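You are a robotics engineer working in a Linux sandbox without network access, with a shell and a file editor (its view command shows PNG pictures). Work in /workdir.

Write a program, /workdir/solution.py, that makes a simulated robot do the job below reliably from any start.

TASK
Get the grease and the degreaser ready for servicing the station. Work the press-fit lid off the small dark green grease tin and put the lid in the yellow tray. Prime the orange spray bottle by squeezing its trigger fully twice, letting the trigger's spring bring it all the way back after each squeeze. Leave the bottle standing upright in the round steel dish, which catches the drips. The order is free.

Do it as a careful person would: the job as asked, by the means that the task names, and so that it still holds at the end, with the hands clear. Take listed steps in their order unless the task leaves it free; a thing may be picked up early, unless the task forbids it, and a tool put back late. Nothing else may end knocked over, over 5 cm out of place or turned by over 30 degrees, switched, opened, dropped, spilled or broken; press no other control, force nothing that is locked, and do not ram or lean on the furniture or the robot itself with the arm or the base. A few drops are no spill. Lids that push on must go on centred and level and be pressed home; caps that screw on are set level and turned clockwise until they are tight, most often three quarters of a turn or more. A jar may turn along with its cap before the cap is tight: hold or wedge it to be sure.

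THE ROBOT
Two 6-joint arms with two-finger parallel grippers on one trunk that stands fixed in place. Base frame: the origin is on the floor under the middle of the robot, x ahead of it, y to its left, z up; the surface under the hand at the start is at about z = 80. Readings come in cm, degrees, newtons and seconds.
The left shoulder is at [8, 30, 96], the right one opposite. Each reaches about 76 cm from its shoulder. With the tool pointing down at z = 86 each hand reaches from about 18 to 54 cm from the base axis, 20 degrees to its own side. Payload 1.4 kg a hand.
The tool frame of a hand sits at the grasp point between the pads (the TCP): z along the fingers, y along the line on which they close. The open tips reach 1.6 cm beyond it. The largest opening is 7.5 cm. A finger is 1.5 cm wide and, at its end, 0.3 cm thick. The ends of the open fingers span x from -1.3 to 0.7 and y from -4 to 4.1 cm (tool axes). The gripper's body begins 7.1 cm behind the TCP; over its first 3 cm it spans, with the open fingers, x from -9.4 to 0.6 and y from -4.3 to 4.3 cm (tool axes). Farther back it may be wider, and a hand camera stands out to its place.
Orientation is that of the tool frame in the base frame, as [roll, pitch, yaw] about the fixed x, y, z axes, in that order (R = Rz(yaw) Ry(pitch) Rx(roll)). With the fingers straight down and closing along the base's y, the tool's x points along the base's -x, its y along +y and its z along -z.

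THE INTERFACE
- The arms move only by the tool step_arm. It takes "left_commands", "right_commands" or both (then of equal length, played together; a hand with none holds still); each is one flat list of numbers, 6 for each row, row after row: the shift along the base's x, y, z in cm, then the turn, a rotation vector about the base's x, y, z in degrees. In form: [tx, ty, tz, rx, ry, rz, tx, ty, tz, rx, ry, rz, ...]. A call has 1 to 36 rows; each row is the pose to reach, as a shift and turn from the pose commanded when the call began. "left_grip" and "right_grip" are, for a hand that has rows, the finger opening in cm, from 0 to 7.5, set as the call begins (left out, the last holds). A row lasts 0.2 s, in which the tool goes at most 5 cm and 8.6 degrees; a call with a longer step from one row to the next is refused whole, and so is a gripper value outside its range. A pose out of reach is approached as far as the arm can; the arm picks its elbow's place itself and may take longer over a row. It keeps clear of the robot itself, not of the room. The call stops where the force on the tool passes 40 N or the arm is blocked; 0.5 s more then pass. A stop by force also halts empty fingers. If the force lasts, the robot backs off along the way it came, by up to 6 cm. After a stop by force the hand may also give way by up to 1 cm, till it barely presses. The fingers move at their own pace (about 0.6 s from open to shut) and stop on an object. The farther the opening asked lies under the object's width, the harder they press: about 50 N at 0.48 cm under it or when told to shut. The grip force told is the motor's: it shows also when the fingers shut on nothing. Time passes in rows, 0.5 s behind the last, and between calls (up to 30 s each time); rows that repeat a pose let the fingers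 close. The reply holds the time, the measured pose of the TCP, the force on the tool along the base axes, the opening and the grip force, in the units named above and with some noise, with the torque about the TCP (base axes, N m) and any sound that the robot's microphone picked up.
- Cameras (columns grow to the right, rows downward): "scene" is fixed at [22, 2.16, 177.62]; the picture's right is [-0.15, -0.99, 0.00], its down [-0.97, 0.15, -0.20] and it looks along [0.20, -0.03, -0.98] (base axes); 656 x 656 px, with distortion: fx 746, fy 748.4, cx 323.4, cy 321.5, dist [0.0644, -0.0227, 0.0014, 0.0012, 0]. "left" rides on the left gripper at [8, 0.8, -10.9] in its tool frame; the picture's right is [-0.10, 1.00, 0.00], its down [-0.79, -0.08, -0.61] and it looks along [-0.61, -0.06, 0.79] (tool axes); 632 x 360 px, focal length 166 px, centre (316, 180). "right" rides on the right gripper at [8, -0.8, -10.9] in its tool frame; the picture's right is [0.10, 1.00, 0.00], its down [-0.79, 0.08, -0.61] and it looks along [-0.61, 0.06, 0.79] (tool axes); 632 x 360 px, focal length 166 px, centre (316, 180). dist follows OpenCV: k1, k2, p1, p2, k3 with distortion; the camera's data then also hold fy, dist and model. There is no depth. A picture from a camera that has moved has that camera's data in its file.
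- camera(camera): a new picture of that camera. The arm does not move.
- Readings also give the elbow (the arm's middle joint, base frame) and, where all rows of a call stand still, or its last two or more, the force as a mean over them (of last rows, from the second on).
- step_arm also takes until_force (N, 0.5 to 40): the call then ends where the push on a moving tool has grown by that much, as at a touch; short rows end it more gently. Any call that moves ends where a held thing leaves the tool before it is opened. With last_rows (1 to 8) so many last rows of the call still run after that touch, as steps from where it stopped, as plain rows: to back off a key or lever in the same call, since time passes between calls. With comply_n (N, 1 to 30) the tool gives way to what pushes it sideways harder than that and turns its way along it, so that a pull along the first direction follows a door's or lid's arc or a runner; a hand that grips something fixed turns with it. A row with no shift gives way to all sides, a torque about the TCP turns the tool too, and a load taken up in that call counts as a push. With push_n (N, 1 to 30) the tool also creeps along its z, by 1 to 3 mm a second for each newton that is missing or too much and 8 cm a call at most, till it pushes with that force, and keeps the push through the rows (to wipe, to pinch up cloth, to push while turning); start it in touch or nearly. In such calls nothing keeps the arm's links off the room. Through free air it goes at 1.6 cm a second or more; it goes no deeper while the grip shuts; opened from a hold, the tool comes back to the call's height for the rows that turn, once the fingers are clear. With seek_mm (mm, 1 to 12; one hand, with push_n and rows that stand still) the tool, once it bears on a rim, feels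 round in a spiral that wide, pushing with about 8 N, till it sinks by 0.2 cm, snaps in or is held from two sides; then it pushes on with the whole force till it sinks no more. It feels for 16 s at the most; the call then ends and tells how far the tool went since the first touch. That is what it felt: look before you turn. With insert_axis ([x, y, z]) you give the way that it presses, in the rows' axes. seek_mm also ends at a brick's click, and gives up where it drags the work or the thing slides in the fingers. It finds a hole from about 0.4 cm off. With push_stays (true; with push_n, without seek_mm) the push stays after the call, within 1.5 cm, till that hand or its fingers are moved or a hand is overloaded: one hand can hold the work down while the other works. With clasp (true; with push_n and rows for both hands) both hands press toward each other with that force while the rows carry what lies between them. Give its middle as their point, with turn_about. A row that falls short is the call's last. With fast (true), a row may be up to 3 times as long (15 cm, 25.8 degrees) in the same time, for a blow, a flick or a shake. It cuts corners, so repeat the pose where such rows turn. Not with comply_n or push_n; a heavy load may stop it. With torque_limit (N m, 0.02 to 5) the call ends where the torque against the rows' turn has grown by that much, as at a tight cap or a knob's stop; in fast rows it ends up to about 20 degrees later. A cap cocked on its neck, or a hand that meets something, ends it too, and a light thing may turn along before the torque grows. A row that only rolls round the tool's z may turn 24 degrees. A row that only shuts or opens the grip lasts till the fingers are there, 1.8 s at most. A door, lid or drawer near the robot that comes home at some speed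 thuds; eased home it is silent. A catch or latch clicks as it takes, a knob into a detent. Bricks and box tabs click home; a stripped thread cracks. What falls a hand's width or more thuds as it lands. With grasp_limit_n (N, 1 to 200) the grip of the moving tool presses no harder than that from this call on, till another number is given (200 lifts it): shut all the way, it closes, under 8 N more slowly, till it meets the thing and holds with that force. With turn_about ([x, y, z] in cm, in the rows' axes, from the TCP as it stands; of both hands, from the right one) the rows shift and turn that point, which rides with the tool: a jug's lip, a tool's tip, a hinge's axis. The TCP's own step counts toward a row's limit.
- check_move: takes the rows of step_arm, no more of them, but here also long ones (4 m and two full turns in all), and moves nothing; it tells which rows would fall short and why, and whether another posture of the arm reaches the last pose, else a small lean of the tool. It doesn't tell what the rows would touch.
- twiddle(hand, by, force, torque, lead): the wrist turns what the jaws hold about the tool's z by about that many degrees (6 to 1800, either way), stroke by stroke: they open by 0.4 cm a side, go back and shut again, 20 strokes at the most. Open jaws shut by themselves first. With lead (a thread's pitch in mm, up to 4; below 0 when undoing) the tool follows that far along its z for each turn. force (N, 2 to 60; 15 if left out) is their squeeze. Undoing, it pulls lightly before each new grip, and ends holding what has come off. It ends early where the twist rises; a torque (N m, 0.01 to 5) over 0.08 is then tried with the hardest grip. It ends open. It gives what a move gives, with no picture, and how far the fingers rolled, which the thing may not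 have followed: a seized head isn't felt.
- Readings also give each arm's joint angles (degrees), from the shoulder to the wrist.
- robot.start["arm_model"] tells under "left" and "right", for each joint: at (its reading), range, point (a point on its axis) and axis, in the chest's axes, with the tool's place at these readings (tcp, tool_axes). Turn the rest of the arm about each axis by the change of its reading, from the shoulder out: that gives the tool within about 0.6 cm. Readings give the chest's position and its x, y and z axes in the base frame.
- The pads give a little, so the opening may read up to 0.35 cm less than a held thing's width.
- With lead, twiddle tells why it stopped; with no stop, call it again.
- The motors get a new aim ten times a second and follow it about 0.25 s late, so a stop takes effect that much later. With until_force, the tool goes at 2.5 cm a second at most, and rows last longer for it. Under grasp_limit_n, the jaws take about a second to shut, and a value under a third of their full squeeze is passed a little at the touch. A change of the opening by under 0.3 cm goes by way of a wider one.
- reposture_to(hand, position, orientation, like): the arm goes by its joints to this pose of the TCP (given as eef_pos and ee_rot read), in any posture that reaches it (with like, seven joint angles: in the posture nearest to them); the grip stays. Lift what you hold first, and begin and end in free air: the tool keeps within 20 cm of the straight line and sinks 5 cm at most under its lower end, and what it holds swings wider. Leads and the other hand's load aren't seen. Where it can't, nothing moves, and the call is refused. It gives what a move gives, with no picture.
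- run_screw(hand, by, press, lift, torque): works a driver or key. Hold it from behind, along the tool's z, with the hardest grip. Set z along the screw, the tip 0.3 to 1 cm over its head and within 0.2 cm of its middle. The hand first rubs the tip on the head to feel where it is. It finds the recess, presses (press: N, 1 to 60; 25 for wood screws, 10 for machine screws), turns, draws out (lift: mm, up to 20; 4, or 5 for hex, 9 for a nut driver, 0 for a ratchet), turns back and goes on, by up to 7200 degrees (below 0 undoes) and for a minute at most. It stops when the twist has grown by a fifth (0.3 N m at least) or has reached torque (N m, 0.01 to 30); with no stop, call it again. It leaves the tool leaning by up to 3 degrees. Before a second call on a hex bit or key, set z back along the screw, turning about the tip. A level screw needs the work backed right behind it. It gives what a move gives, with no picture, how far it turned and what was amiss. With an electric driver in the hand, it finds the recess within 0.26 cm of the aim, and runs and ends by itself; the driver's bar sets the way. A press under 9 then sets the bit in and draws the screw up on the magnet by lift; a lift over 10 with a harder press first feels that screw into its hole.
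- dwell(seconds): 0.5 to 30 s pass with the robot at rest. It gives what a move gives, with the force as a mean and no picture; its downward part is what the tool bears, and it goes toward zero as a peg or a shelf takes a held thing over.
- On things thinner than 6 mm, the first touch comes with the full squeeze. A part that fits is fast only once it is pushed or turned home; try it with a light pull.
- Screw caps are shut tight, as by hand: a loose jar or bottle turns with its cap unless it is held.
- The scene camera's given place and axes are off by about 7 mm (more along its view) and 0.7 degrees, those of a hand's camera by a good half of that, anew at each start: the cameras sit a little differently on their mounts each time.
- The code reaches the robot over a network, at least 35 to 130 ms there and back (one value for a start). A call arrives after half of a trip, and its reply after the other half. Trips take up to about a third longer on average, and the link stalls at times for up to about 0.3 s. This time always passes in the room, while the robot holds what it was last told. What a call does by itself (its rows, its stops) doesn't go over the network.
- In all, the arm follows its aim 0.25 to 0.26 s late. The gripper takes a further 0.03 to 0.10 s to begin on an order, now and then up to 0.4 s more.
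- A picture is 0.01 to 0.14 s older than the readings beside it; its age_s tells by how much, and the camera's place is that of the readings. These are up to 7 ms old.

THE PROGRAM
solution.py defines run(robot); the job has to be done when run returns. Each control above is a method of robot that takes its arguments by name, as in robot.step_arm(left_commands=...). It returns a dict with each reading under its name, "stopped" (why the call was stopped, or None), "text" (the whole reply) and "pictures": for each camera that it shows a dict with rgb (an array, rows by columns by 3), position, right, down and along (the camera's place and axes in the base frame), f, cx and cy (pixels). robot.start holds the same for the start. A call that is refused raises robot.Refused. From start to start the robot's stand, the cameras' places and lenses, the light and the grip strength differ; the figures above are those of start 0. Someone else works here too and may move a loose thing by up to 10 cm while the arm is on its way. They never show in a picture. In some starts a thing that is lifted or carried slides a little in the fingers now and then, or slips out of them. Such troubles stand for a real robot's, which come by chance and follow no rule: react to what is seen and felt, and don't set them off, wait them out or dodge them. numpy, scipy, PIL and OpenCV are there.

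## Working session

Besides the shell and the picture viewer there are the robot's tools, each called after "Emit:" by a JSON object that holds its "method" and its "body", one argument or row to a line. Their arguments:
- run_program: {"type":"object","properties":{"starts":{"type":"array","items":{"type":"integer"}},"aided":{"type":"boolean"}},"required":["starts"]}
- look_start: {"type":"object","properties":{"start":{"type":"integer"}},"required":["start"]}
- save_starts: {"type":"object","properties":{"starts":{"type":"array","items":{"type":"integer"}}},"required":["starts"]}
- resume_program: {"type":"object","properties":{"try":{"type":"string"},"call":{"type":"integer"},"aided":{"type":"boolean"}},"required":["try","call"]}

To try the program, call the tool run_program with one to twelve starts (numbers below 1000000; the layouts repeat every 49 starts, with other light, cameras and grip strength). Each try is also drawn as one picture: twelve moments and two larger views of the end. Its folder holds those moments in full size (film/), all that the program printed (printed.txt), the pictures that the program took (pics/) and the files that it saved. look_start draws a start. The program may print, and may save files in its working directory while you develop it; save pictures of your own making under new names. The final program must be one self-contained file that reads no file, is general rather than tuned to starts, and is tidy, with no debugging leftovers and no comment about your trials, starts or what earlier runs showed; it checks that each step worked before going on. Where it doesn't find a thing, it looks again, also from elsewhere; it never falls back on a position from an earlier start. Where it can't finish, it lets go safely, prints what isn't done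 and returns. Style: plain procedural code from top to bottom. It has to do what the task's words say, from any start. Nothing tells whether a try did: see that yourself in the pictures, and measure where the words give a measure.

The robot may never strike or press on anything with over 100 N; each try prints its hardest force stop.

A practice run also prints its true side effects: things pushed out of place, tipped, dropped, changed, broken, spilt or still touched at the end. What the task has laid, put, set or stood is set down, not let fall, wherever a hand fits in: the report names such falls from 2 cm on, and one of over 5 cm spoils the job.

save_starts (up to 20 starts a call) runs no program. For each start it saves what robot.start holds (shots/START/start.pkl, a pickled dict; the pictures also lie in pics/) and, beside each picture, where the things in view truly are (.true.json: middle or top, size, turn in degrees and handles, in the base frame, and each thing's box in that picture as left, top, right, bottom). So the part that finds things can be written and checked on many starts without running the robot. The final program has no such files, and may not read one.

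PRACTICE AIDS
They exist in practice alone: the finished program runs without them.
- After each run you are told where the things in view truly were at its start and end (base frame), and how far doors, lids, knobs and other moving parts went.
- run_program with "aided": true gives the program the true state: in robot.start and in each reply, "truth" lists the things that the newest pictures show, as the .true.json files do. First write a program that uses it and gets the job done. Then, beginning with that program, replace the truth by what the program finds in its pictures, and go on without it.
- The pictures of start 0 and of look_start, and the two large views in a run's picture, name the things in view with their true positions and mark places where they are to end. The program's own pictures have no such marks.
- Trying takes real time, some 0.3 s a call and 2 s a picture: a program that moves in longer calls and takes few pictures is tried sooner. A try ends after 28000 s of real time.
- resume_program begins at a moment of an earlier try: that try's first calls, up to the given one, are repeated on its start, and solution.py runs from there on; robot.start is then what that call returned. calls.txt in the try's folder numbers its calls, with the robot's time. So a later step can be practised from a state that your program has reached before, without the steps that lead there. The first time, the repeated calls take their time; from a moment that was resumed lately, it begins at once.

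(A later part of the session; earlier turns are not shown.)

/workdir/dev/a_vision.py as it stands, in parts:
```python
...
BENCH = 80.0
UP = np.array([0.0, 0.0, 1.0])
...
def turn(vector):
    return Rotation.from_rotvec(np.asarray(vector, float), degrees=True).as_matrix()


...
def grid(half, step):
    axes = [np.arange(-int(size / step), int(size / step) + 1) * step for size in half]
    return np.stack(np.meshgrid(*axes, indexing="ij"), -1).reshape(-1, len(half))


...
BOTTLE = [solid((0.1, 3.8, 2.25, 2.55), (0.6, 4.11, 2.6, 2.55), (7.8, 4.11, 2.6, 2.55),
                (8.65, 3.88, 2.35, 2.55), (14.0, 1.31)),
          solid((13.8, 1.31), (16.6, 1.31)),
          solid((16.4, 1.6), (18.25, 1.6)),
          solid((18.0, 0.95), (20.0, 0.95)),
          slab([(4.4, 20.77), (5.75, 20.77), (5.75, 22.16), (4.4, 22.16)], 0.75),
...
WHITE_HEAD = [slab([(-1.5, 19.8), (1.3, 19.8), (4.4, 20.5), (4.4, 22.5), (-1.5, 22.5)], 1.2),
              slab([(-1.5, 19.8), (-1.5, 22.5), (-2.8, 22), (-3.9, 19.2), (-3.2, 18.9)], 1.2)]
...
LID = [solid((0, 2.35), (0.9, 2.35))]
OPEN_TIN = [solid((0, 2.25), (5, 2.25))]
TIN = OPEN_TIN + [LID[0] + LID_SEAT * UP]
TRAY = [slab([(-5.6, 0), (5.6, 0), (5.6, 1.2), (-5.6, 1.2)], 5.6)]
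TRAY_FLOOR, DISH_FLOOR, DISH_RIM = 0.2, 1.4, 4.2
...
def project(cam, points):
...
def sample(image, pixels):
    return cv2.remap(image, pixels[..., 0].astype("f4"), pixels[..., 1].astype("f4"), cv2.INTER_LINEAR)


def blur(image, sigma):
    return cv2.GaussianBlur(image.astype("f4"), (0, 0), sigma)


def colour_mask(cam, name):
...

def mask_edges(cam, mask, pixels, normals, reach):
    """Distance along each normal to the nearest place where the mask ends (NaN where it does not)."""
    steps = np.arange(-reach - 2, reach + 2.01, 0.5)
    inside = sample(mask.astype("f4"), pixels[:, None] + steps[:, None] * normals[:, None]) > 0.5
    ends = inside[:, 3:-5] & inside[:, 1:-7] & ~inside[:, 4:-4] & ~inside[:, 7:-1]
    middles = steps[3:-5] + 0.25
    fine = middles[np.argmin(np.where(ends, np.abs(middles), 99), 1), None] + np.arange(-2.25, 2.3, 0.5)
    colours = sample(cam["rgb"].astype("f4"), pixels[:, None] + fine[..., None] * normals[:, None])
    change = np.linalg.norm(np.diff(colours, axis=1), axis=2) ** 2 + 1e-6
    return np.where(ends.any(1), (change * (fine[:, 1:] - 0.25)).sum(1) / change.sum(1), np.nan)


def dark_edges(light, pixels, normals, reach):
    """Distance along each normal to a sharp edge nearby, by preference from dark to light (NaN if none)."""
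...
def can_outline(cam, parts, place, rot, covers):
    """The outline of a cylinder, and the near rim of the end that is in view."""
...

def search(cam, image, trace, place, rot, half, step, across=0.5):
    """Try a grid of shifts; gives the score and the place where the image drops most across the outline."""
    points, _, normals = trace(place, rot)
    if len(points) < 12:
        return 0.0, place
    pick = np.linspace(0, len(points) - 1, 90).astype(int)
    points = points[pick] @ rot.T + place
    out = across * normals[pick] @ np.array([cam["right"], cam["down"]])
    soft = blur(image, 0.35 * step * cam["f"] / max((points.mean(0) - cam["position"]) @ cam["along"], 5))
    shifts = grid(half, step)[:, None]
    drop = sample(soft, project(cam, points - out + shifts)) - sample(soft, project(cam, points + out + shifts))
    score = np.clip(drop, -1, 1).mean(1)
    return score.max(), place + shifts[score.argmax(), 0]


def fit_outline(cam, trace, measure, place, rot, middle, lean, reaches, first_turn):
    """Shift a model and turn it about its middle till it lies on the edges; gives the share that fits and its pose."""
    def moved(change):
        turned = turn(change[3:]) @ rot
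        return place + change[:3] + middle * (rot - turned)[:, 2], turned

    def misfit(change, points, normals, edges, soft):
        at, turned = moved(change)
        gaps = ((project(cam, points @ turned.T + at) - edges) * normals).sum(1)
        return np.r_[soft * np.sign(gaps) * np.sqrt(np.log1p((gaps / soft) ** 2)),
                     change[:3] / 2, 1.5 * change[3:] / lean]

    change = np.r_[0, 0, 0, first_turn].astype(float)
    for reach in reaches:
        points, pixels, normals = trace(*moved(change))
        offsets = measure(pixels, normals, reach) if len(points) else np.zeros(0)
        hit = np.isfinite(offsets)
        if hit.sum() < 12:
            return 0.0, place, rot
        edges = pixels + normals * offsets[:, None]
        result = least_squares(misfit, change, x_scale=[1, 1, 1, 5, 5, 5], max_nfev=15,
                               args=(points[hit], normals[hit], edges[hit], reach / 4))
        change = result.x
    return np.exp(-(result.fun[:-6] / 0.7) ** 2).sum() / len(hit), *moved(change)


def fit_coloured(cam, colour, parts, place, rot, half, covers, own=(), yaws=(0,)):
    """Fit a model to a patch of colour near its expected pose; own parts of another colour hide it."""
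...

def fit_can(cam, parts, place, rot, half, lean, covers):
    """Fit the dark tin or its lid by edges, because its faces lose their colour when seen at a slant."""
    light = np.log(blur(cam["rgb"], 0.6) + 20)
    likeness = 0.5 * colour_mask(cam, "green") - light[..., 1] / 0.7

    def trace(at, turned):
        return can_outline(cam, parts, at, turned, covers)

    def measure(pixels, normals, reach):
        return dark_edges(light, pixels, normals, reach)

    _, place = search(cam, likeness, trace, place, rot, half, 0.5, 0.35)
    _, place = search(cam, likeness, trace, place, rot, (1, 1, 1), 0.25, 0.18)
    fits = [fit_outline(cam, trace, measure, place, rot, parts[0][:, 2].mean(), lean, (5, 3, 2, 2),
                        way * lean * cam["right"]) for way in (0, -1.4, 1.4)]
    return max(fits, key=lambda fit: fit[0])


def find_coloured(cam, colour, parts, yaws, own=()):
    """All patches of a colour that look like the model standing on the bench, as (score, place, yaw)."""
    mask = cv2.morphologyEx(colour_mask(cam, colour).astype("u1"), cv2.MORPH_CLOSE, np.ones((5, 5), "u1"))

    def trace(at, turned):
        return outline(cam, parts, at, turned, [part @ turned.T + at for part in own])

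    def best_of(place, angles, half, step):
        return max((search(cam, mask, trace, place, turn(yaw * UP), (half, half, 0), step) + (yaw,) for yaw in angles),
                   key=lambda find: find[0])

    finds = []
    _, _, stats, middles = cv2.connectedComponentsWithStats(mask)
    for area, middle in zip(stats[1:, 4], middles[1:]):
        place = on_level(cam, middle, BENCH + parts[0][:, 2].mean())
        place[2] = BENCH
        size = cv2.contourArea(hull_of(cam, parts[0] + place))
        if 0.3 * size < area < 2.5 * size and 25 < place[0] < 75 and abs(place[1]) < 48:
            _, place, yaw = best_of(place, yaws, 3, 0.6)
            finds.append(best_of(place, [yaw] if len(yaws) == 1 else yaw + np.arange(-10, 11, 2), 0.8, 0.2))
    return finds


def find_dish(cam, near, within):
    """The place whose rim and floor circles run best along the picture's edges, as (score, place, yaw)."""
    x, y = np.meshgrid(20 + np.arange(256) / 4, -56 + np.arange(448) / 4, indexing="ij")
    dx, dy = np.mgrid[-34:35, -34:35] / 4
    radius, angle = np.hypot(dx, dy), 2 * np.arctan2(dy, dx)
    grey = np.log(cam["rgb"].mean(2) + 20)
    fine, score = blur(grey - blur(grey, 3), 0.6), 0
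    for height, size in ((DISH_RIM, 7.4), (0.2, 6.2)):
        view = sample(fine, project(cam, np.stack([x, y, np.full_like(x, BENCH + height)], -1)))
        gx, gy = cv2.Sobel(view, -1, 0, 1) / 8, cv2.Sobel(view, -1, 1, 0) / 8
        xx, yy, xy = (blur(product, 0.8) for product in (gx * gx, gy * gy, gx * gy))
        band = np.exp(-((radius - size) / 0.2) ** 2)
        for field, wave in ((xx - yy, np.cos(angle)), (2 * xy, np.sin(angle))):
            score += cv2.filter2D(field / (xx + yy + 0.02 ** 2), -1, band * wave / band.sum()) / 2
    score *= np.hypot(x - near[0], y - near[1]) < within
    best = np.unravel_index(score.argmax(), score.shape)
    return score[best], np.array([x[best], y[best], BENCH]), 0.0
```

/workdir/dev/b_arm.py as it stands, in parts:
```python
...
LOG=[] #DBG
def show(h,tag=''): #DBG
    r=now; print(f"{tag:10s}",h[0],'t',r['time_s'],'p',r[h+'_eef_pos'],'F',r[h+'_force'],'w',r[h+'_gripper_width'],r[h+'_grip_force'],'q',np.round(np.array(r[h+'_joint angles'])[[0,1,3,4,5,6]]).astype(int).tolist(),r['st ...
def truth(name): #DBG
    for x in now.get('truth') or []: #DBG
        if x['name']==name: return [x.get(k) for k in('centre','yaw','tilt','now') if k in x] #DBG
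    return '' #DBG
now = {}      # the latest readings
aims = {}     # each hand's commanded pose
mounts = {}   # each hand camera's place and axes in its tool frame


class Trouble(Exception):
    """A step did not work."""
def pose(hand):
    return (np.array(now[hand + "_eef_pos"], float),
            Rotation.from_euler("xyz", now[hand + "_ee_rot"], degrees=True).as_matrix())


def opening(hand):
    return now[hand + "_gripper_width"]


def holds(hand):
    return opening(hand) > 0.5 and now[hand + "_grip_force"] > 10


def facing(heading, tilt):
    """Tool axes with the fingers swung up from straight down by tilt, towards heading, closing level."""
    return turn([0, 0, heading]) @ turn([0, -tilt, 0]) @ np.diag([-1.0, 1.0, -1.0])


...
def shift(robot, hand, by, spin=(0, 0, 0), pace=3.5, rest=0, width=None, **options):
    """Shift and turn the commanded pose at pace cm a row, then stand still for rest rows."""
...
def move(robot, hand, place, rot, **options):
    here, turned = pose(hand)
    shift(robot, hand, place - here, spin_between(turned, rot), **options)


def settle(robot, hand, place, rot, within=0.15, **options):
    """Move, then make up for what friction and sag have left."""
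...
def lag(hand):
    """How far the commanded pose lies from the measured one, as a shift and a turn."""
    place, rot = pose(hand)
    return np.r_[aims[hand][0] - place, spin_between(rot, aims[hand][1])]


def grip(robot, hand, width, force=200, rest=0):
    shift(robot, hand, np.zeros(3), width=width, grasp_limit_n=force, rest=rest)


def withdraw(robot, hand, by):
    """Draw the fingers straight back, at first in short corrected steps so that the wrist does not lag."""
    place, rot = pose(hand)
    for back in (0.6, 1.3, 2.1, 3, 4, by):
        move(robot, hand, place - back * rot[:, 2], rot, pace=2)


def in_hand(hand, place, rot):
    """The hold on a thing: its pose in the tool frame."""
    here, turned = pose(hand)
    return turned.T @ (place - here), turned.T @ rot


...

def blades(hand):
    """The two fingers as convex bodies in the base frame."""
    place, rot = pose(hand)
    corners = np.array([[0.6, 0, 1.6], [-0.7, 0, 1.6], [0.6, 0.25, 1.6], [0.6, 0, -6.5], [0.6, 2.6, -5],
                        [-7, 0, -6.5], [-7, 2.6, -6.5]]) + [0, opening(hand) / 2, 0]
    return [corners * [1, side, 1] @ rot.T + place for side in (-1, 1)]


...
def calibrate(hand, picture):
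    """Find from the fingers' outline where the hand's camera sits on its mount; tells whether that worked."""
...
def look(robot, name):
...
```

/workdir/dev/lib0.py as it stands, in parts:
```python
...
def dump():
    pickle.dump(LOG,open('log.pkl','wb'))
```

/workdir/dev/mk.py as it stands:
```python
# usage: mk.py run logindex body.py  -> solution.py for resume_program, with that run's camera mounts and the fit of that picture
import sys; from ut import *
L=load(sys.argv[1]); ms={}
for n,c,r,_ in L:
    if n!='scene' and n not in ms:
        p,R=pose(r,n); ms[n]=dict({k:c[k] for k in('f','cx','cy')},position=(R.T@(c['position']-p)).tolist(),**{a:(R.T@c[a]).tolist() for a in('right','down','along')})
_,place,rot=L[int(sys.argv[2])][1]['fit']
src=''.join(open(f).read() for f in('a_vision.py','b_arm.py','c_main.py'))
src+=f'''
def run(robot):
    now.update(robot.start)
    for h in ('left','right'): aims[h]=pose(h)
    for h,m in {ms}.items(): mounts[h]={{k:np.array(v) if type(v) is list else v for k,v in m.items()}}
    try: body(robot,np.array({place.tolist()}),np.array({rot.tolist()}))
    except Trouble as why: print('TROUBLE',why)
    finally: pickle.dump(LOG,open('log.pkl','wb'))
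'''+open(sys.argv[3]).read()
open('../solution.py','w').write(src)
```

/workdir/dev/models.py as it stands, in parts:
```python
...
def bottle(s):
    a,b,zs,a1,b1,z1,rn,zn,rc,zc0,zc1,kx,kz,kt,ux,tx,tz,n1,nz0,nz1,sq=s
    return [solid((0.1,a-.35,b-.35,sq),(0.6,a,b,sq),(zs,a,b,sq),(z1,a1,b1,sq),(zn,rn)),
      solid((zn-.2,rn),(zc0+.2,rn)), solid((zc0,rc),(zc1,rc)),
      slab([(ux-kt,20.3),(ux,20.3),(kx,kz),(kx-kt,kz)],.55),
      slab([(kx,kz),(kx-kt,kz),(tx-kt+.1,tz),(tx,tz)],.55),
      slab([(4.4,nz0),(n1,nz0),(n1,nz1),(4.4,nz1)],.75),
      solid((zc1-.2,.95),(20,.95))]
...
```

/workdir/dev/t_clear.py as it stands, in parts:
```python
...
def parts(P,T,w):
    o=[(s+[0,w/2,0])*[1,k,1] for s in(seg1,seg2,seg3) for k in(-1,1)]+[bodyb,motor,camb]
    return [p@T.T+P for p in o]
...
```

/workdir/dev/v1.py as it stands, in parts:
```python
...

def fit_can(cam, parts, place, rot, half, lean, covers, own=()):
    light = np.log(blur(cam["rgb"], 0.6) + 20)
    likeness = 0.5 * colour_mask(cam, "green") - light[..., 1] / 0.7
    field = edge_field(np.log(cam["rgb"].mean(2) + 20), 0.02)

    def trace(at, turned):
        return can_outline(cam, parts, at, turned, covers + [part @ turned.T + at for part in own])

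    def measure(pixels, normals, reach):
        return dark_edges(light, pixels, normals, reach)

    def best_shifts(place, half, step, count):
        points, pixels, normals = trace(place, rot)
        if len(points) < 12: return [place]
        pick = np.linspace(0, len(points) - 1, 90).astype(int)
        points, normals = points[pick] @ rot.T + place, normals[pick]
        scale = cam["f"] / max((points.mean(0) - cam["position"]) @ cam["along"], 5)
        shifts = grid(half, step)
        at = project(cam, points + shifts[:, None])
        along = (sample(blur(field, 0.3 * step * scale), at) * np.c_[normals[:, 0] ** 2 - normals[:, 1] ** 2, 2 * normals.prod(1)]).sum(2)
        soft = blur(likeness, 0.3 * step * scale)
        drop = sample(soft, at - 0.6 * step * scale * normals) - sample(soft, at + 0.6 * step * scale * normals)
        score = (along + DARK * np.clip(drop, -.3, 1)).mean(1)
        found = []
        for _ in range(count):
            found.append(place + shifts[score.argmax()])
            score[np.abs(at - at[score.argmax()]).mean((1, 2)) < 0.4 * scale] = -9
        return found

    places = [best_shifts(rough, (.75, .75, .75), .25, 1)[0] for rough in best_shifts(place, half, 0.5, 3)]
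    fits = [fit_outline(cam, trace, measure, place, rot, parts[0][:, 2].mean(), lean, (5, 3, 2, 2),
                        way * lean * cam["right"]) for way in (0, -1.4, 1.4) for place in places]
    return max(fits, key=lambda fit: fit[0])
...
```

View /workdir/z.png

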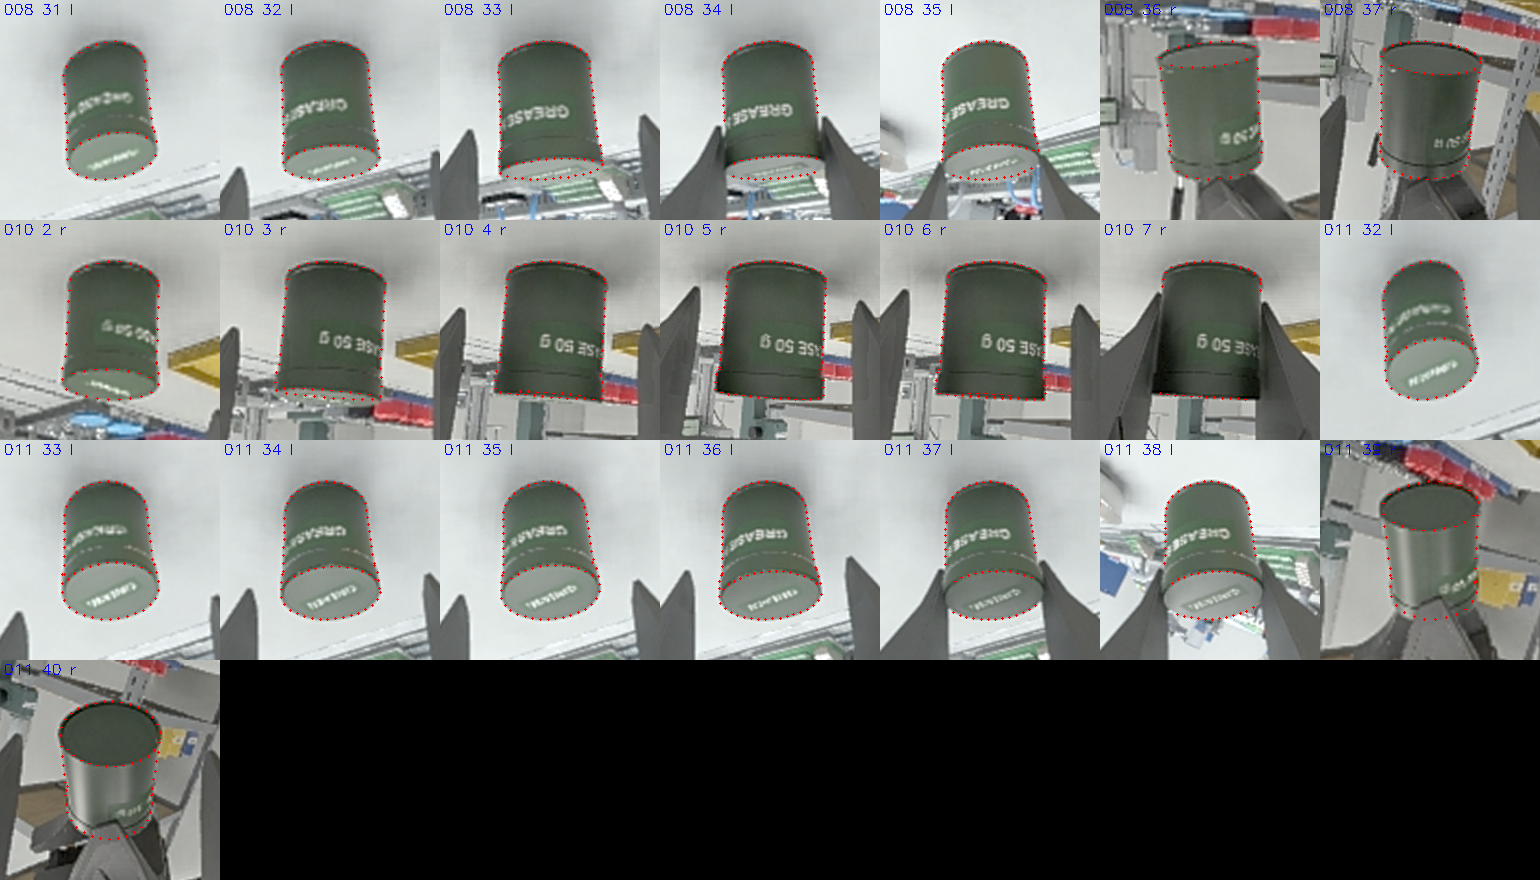

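```bash
cd /workdir/dev; cp ref_new.pkl ref.pkl; python3 - <<'E'
s=open('a_vision.py').read()
a=s.index('def fit_can('); b=s.index('def find_coloured(')
s=s[:a]+'''def fit_can(cam, parts, place, rot, half, lean, covers, own=()):
    """Fit the tin or its lid by edges, because the glossy faces lose their colour when seen at a slant."""
    light = np.log(blur(cam["rgb"], 0.6) + 20)
    likeness = 0.5 * colour_mask(cam, "green") - light[..., 1] / 0.7
    field = edge_field(fine_detail(cam))

    def trace(at, turned):
        return can_outline(cam, parts, at, turned, covers + [part @ turned.T + at for part in own])

    def measure(pixels, normals, reach):
        return dark_edges(light, pixels, normals, reach)

    def likely_places(near, size, step, count):
        points, normals, scale = spread_along(cam, trace, near, rot)
        shifts = grid([size] * 3, step)
        at, out = project(cam, points + shifts[:, None]), 0.6 * step * scale * normals
        doubled = np.c_[normals[:, 0] ** 2 - normals[:, 1] ** 2, 2 * normals.prod(1)]
        soft = blur(likeness, 0.3 * step * scale)
        score = ((sample(blur(field, 0.3 * step * scale), at) * doubled).sum(2)
                 + 0.5 * np.clip(sample(soft, at - out) - sample(soft, at + out), -0.3, 1)).mean(1)
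        for _ in range(count):
            yield near + shifts[score.argmax()]
            score[np.abs(at - at[score.argmax()]).mean((1, 2)) < 0.4 * scale] = -9

    fits = [fit_outline(cam, trace, measure, fine, rot, parts[0][:, 2].mean(), lean, (5, 3, 2, 2), way * cam["right"])
            for rough in likely_places(place, half, 0.5, 3) for fine in likely_places(rough, 0.75, 0.25, 1)
            for way in (0, -1.4 * lean, 1.4 * lean)]
    return max(fits, key=lambda fit: fit[0])


'''+s[b:]
a=s.index('def search('); b=s.index('def fit_outline(')
s=s[:a]+'''def spread_along(cam, trace, place, rot):
    """Points spread along a traced outline in the base frame, their normals, and the pixels to a cm there."""
    points, _, normals = trace(place, rot)
    if len(points) == 0:
        points, normals = np.zeros((1, 3)), np.zeros((1, 2))
    pick = np.linspace(0, len(points) - 1, 90).astype(int)
    points = points[pick] @ rot.T + place
    return points, normals[pick], cam["f"] / max((points.mean(0) - cam["position"]) @ cam["along"], 5)


def search(cam, mask, trace, place, rot, half, step):
    """Try a grid of shifts; gives the score and the place where the outline best parts mask from background."""
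    points, normals, scale = spread_along(cam, trace, place, rot)
    out = 0.5 * normals @ np.array([cam["right"], cam["down"]])
    soft, shifts = blur(mask, 0.35 * step * scale), grid(half, step)[:, None]
    drop = sample(soft, project(cam, points - out + shifts)) - sample(soft, project(cam, points + out + shifts))
    return drop.mean(1).max(), place + shifts[drop.mean(1).argmax(), 0]


'''+s[b:]
a=s.index('def mask_edges(')
s=s[:a]+'''def fine_detail(cam):
    """The picture's lightness without soft shadows."""
    grey = np.log(cam["rgb"].mean(2) + 20)
    return blur(grey - blur(grey, 3), 0.6)


def edge_field(image):
    """The direction across the edges as the cosine and sine of twice its angle, faded where they are weak."""
    gx, gy = cv2.Sobel(image, -1, 1, 0) / 8, cv2.Sobel(image, -1, 0, 1) / 8
    xx, yy, xy = (blur(product, 0.8) for product in (gx * gx, gy * gy, gx * gy))
    return np.dstack([xx - yy, 2 * xy]) / (xx + yy + 0.02 ** 2)[..., None]


'''+s[a:]
a=s.index('    dx, dy = np.mgrid[-34'); b=s.index('    score *= np.hypot')
s=s[:a]+'''    down, across = np.mgrid[-34:35, -34:35] / 4
    radius, angle = np.hypot(down, across), 2 * np.arctan2(down, across)
    fine, score = fine_detail(cam), 0
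    for height, size in ((DISH_RIM, 7.4), (0.2, 6.2)):
        field = edge_field(sample(fine, project(cam, np.dstack([x, y, np.full_like(x, BENCH + height)]))))
        band = np.exp(-((radius - size) / 0.2) ** 2)
        for part, wave in zip(cv2.split(field), (np.cos(angle), np.sin(angle))):
            score += cv2.filter2D(part, -1, band * wave / band.sum()) / 2
'''+s[b:]
open('a_vision.py','w').write(s)

s=open('b_arm.py').read()
s=s.replace('''mounts = {}   # each hand camera's place and axes in its tool frame
''','''mounts = {}   # each hand camera's place and axes in its tool frame
cargo = {}    # the name of the thing that each hand holds
hold = {}     # that thing's pose in the tool frame
''')
a=s.index('def in_hand('); b=s.index('def blades(')
s=s[:a]+'''def note_hold(hand, thing, place, rot):
    here, turned = pose(hand)
    cargo[hand], hold[hand] = thing, (turned.T @ (place - here), turned.T @ rot)


def carried(hand):
    """The pose of the thing in a hand."""
    here, turned = pose(hand)
    return here + turned @ hold[hand][0], turned @ hold[hand][1]


def pose_for(hand, place, rot):
    """The pose of the tool that brings the thing in a hand to this pose."""
    turned = rot @ hold[hand][1].T
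    return place - turned @ hold[hand][0], turned


def release(robot, hand, *widths):
    cargo.pop(hand, None)
    for width in widths:
        grip(robot, hand, width)


'''+s[b:]
s=s.replace('def holds(hand):','def grips(hand):')
s=s.replace('''def grip(robot, hand, width, force=200, rest=0):
    shift(robot, hand, np.zeros(3), width=width, grasp_limit_n=force, rest=rest)''','''def grip(robot, hand, width, **options):
    shift(robot, hand, np.zeros(3), width=width, **options)''')
open('b_arm.py','w').write(s)
E
cat > c_main.py <<'E'


# Finding things

SHOULDER = {"left": np.array([6.0, 30.0, 0.0]), "right": np.array([6.0, -30.0, 0.0])}
PARK = {"left": ([31, 34, 99], facing(0, 25)), "right": ([33, -34, 100], facing(0, 80))}
LOOKOUT = {"left": ([30, 14, 104], facing(-15, 10)), "right": ([27, -18, 106], facing(10, 10))}
CANS = {"tin": TIN, "open tin": OPEN_TIN, "lid": LID}
known = {"squeezes": 0}   # what has been done, and where the things in the hands are to be put down


def bearing(hand, place):
    return np.degrees(np.arctan2(*(place - SHOULDER[hand])[1::-1]))


def distance(hand, place):
    return np.linalg.norm((place - SHOULDER[hand])[:2])


def park(robot, hand):
    place, rot = pose(hand)
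    if np.linalg.norm(place - PARK[hand][0]) > 4:
        if hand == "right" and place[1] > -28:
            move(robot, hand, [min(place[0], 33), place[1] - 3, max(place[2], 99)], rot)
        move(robot, hand, *PARK[hand])


def find(cam, thing, near=(45, 0), within=99):
    """The pose of a thing on the bench, or None."""
    if thing == "bottle":
        finds, least = find_coloured(cam, "orange", BOTTLE, range(0, 360, 15), WHITE_HEAD), 0.55
    elif thing == "tray":
        finds, least = find_coloured(cam, "yellow", TRAY, range(-45, 45, 15)), 0.3
    elif thing == "dish":
        finds, least = [find_dish(cam, near, within)], 0.25
    else:
        finds, least = find_coloured(cam, "green", CANS[thing], [0]), 0.75
    print(f'find#{len(LOG)-1}',thing,*['%.2f %s %s'%f for f in finds],truth({'bottle':'degreaser bottle','tin':'grease tin','open tin':'grease tin','lid':'grease tin lid','tray':'reject tray','dish':'steel parts dish'}[thing])) #DBG
    finds = [found for found in finds if found[0] > least and np.linalg.norm(found[1][:2] - near[:2]) < within]
    if not finds:
        return None
    _, place, yaw = max(finds, key=lambda found: found[0])
    return place, turn(yaw * UP)


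def survey(robot, thing, near=(45, 0), within=99):
    """Find a thing with the scene camera; failing that, look again past parked arms, then with their cameras."""
    found = find(look(robot, "scene"), thing, near, within)
    if found is None and not cargo:
        for hand in PARK:
            park(robot, hand)
        found = find(look(robot, "scene"), thing, near, within)
        for hand in LOOKOUT:
            if found is None:
                settle(robot, hand, *LOOKOUT[hand], within=1)
                found = find(look(robot, hand), thing, near, within)
                park(robot, hand)
    if found is None:
        raise Trouble(f"the {thing} was not found")
    return found


def see(robot, hand, thing, place, rot, half=1.5, lean=2, needed=True):
    """A thing's pose by a hand's camera, within half of the expected one, which stands if none is needed."""
    cam, least = look(robot, hand), 0.45
    if thing == "bottle":
        fit = fit_coloured(cam, "orange", BOTTLE, place, rot, [half] * 3, blades(hand), WHITE_HEAD, (0, -12, 12))
    elif thing == "tray":
        fit = fit_coloured(cam, "yellow", TRAY, place, rot, (half, half, 2), blades(hand), (), (0, -25, 25))
    else:
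        other = [(blade - carried(name)[0]) @ carried(name)[1]
                 for name in cargo if name != hand and cargo[name] == thing for blade in blades(name)]
        fit, least = fit_can(cam, CANS[thing], place, rot, half, lean, blades(hand), other), 0.6
    p,r=pose(hand); s_,p_,r_=fit; LOG[-1][1]['fit']=({'bottle':BOTTLE,'tray':TRAY,**CANS}[thing],p_,r_) #DBG
    print(f'see#{len(LOG)-1} t',now['time_s'],hand[0],thing,p_,r_[:2,2]*57,'%.0f'%np.degrees(np.arctan2(r_[1,0],r_[0,0])),'| %.2f'%s_,'d %.1f'%np.linalg.norm(p_-place),'tip',r_.T@(p+1.6*r[:,2]-p_),'w',opening(hand),*[truth(n) for n in {'bottle':['degreaser bottle','degreaser bottle trigger'],'tin':['grease tin'],'open tin':['grease tin'],'lid':['grease tin lid'],'tray':['reject tray']}[thing]]) #DBG
    if fit[0] >= least:
        return fit[1:]
    if needed:
        raise Trouble(f"the {hand} camera did not find the {thing} where it was expected")
    return place, rot


def check_hold(robot, hand):
    """Look at the thing in a hand and note its hold anew; gives how far it has slid."""
    if not grips(hand):
        raise Trouble(f"the {cargo[hand]} slipped out of the {hand} hand")
    expected = carried(hand)
    place, rot = see(robot, hand, cargo[hand], *expected, half=2, lean=4, needed=False)
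    note_hold(hand, cargo[hand], place, rot)
    return np.linalg.norm(place - expected[0])


def carry(robot, hand, place, rot, within=0.4, pace=1.5):
    """Bring the thing in a hand to a pose, making up for slides."""
    for _ in range(3):
        settle(robot, hand, *pose_for(hand, place, rot), within=within, pace=pace)
        if check_hold(robot, hand) < 0.6:
            break


# The bottle

# A grasp on the bottle: how far to the nozzle's side, how high, and the tips how far past its middle.
COLLAR = 0.0, 15.5, 1.15
TRIGGER = 1.5, 15.1, 0.85


def bottle_grasp(place, rot, grasp, back):
    along, height, depth = grasp
    way = rot[:, 1] * np.sign(rot[:, 1] @ (place - SHOULDER["right"]))
    return (place + along * rot[:, 0] + height * rot[:, 2] - (1.6 - depth + back) * way,
            np.c_[-rot[:, 2], np.cross(rot[:, 2], way), way])


def reach_bottle(robot, spot, rot, grasp, width):
    """Bring the open fingers round the bottle's neck in stages, checking by camera at each.

    Gives the bottle's place as the scene camera last saw it, and its pose as the right hand sees it.
    """
    for _ in range(3):
        move(robot, "right", *bottle_grasp(spot, rot, grasp, 11), width=width)
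        before, (spot, rot) = spot, survey(robot, "bottle")
        if np.linalg.norm(spot - before) < 1:
            break
    place, rot = see(robot, "right", "bottle", spot, rot, half=4)
    for back, within in ((4, 0.8), (2.4, 0.3), (1.1, 0.3), (0, 0.3)):
        if back > 2:
            tool = bottle_grasp(place, rot, grasp, back)[1]
        for _ in range(4):
            settle(robot, "right", bottle_grasp(place, rot, grasp, back)[0], tool, pace=0.6 + back / 2)
            place, rot = see(robot, "right", "bottle", place, rot)
            miss = (bottle_grasp(place, rot, grasp, back)[0] - pose("right")[0]) @ tool
            if np.linalg.norm(miss * [0.8, 1, 0.5]) < within:
                break
    return spot, place, rot


def centre_on_bottle(robot, place, rot, grasp):
    """Shift the open fingers sideways till neither of them touches the bottle."""
    for _ in range(4):
        place, rot = see(robot, "right", "bottle", place, rot, needed=False)
        here, tool = pose("right")
        miss = (bottle_grasp(place, rot, grasp, 0)[0] - here) @ tool[:, 1]
        if abs(miss) < 0.25:
            break
        shift(robot, "right", miss * tool[:, 1], pace=0.4)
    return place, rot


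def set_bottle_down(robot):
    """Lower the bottle, hand its weight over before the fingers open, and draw back."""
    goal, rot = known["bottle"]
    carry(robot, "right", np.r_[goal[:2], carried("right")[0][2]], rot, within=0.6)
    carry(robot, "right", goal + UP, rot, within=0.3, pace=0.8)
    load = lag("right") - known["empty lag"]
    shift(robot, "right", (goal - carried("right")[0]) * UP - load[:3], -load[3:], pace=0.5)
    place, rot = carried("right")
    release(robot, "right", *(opening("right") + np.array([0.35, 0.85, 1.45])))
    centre_on_bottle(robot, place, rot, COLLAR)
    withdraw(robot, "right", 10)


def stand_bottle_in_dish(robot):
    dish, _ = survey(robot, "dish")
    spot, rot = survey(robot, "bottle")
    if np.linalg.norm(spot - dish) < 3.5:
        return True
    spot, place, rot = reach_bottle(robot, spot, rot, COLLAR, 4.7)
    grip(robot, "right", 0, grasp_limit_n=40, rest=5)
    show('right','grip') #DBG
    if not 2.3 < opening("right") < 3.7:
        raise Trouble("the fingers missed the bottle's collar")
    note_hold("right", "bottle", place, rot)
    check_hold(robot, "right")
    known["bottle"] = place, rot = carried("right")
    known["empty lag"] = lag("right")
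    for height in (1.5, 3):
        move(robot, "right", *pose_for("right", place + height * UP, rot), pace=1)
    carry(robot, "right", place + 6.5 * UP, rot, within=0.5, pace=1)
    dish, _ = survey(robot, "dish", dish, 13)
    for _ in range(3):
        goal = place + dish - spot
        carry(robot, "right", goal + 6.5 * UP, rot, within=0.5)
        before, (dish, _) = dish, survey(robot, "dish", dish, 13)
        if np.linalg.norm(dish - before) < 1.2:
            break
    known["bottle"] = goal + DISH_FLOOR * UP, rot
    set_bottle_down(robot)
    park(robot, "right")
    return False


def prime_bottle(robot):
    if known["squeezes"] >= 2:
        return True
    _, place, rot = reach_bottle(robot, *survey(robot, "bottle"), TRIGGER, 7.5)
    while known["squeezes"] < 2:
        grip(robot, "right", 6.7)
        shift(robot, "right", -0.5 * rot[:, 0], pace=0.1, rest=3, width=0, grasp_limit_n=30)
        show('right','squeeze') #DBG
        full = "click" in now["text"] or 4.5 < opening("right") < 5.1
        known["squeezes"] += full
        see(robot, "right", "bottle", place, rot, needed=False) #DBG
        for width in (5.7, 6.2, 6.8, 7.5):
            shift(robot, "right", 0.2 * rot[:, 0], width=width)
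        place, rot = centre_on_bottle(robot, place, rot, TRIGGER)
        if not full:
            raise Trouble("the trigger did not go all the way in")
    withdraw(robot, "right", 10)
    park(robot, "right")
    return False


# The tin

# A grasp on the tin or the lid: heading and tilt in its frame, the tips' height, and how far they pass its axis.
BY_THE_TOP = 0, 25, 3.95, 0
BY_THE_BODY = 90, 97, 1.4, 0.7


def can_grasp(place, rot, grasp, back=0):
    heading, tilt, height, depth = grasp
    tool = rot @ facing(heading, tilt)
    return place + height * rot[:, 2] - (1.6 - depth + back) * tool[:, 2], tool


def take_can(robot, hand, thing, place, rot, grasp, width, needed=True):
    """Close in on the tin or the lid in stages, checking by camera at each, and grip it."""
    settle(robot, hand, *can_grasp(place, rot, grasp, 7.5), within=1, width=width)
    place, rot = see(robot, hand, thing, place, rot, half=3.5, lean=5, needed=needed)
    for back, within in ((4.5, 0.6), (2, 0.35), (0, 0.3)):
        for _ in range(4):
            settle(robot, hand, *can_grasp(place, rot, grasp, back), pace=1)
            place, rot = see(robot, hand, thing, place, rot, half=1, needed=needed)
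            if np.linalg.norm(can_grasp(place, rot, grasp, back)[0] - pose(hand)[0]) < within:
                break
    grip(robot, hand, 0, grasp_limit_n=40, rest=5)
    show(hand,'grip') #DBG
    if not 4.0 < opening(hand) < 4.9:
        raise Trouble(f"the {hand} fingers missed the {thing}")
    note_hold(hand, thing, *see(robot, hand, thing, place, rot, half=1, needed=False))


def tilt_to_reach(place):
    return np.clip(25 + 2.5 * (distance("left", place) - 56), 25, 50)


def pick_up(robot, thing, spot, height):
    """Lift the tin or the lid off the bench with the left hand; gives the pose that it had."""
    rot = turn(bearing("left", spot) * UP)
    take_can(robot, "left", thing, spot, rot, (0, tilt_to_reach(spot), height, 0), 7.5)
    place, rot = carried("left")
    move(robot, "left", *pose_for("left", place + 3 * UP, rot), pace=1)
    return place, rot


def meeting_pose(home, dish):
    """A pose near the tin's home that both arms reach, leaning so that the right camera clears the bench."""
    def cost(place):
        excess = [distance("left", place) - 52, distance("right", place) - 64, 27 - (place - dish)[1]]
        return np.linalg.norm(place - home) + 5 * np.maximum(excess, 0).sum()

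    place = min(home + grid((14, 14, 0), 1), key=cost)
    rot = turn((bearing("right", place) + 8) * UP) @ turn([0, 30, 0]) @ turn(-90 * UP) @ turn([0, -14, 0])
    return place + 6.8 * UP, rot


def tin_for_left():
    """The pose of the tin in the right hand, as the left arm's readings would have it."""
    place, rot = carried("right")
    return place + known["arm offset"][0], known["arm offset"][1] @ rot


def pull_lid_off(robot):
    """With the body in the right hand, draw the lid off along the tin's axis with the left."""
    check_hold(robot, "left")
    (place, rot), (there, turned) = carried("left"), carried("right")
    known["arm offset"] = place - there, rot @ turned.T
    tips = (pose("left")[0] + 1.6 * pose("left")[1][:, 2] - place) @ rot
    if np.linalg.norm(tips - BY_THE_TOP[2] * UP) > 0.7:
        release(robot, "left", 6.3)
        withdraw(robot, "left", 6)
        take_can(robot, "left", "tin", *tin_for_left(), BY_THE_TOP, 6.5)
    for hand in cargo:
        grip(robot, hand, 0, grasp_limit_n=200)
    for _ in range(9):
        shift(robot, "left", 1.5 * carried("left")[1][:, 2], pace=0.5)
        gap = (carried("left")[0] - tin_for_left()[0]) @ rot[:, 2]
        show('left','pull'); show('right'); print('   gap %.2f'%gap,now['left_ee_rot'],now['right_ee_rot']) #DBG
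        if not (grips("left") and grips("right")):
            raise Trouble("the tin slipped out of a hand during the pull")
        if "pop" in now["text"] or gap > 3.5:
            cargo.update(left="lid", right="open tin")
        if gap > 3.5:
            return
    raise Trouble("the lid did not come off")


def lay_lid_down(robot, needed=True):
    """Lower the lid into the tray till the fingertips are at its floor, and leave it there."""
    tray, rot = known["tray"]
    tool = facing(bearing("left", tray), tilt_to_reach(tray))
    move(robot, "left", tray + 10 * UP, tool, pace=2)
    for height, half in ((7, 12), (3.5, 2), (TRAY_FLOOR + 0.4, 1.5)):
        known["tray"] = tray, rot = see(robot, "left", "tray", tray, rot, half, needed=needed)
        settle(robot, "left", tray + height * UP - 1.6 * tool[:, 2], tool, within=0.1 + height / 10, pace=1)
    if not grips("left"):
        raise Trouble("the lid slipped out of the left hand")
    show('left','lid down'); look(robot,'left'); print(truth('grease tin lid')) #DBG
    release(robot, "left", 5.9)
    for rise in (4, 10):
        move(robot, "left", pose("left")[0] + rise * UP, tool, pace=rise / 3)


def put_tin_back(robot):
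    """Pass the tin to the left hand, which alone can get down to the bench with it, and stand it where it was."""
    if "left" not in cargo:
        take_can(robot, "left", cargo["right"], *tin_for_left(), BY_THE_TOP, 6.8, needed=False)
    if "right" in cargo:
        release(robot, "right", 5.2, 7.5)
        withdraw(robot, "right", 9)
        park(robot, "right")
    home, rot = known["tin"]
    carry(robot, "left", home + 2.5 * UP, rot)
    settle(robot, "left", *pose_for("left", home - 0.1 * UP, rot), within=0.3, pace=0.5)
    show('left','tin down'); look(robot,'left'); print(truth('grease tin')) #DBG
    release(robot, "left", 5.4, 7)
    withdraw(robot, "left", 8)
    park(robot, "left")


def open_tin(robot):
    if "tin" in known: return True #DBG
    known["tray"] = survey(robot, "tray")
    dish, _ = survey(robot, "dish")
    known["tin"] = pick_up(robot, "tin", survey(robot, "tin")[0], BY_THE_TOP[2])
    carry(robot, "left", *meeting_pose(known["tin"][0], dish))
    move(robot, "right", [30, -14, 98], facing(45, 70))
    take_can(robot, "right", "tin", *carried("left"), BY_THE_BODY, 7.5)
    look(robot,'scene') #DBG
    pull_lid_off(robot)
    look(robot,'scene') #DBG
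    lay_lid_down(robot)
    check_hold(robot, "right")
    put_tin_back(robot)
    look(robot,'scene') #DBG
    return False


def put_lid_in_tray(robot):
    return True


# The job

def let_go(robot):
    pass


def run(robot):
    now.update(robot.start)
    for hand in ("left", "right"):
        aims[hand] = pose(hand)
        calibrate(hand, robot.start["pictures"][hand])
    try:
        move(robot, "left", *PARK["left"])
        move(robot, "right", [33, -34, 99], facing(0, 15))
        move(robot, "right", *PARK["right"])
        stand_bottle_in_dish(robot)
        stand_bottle_in_dish(robot)
        prime_bottle(robot)
        open_tin(robot)
    except Trouble as why:
        print("Not done:", why)
        look(robot,'scene') #DBG
    finally: pickle.dump(LOG,open('log.pkl','wb')) #DBG
E
cat > e7.py <<'E'

def body(robot,place,rot):
    park(robot,'right')
    open_tin(robot)
E
python3 mk.py 011 28 e7.py; grep -n -B2 -A3 "107.0" ../runs/011_start0/calls.txt
```

```text
95-95 105.1 s step_arm
96-96 105.8 s step_arm
97:97 107.0 s step_arm
98:98 107.0 s camera
99-99 109.4 s step_arm
100-100 110.9 s step_arm
101-101 111.0 s camera
```

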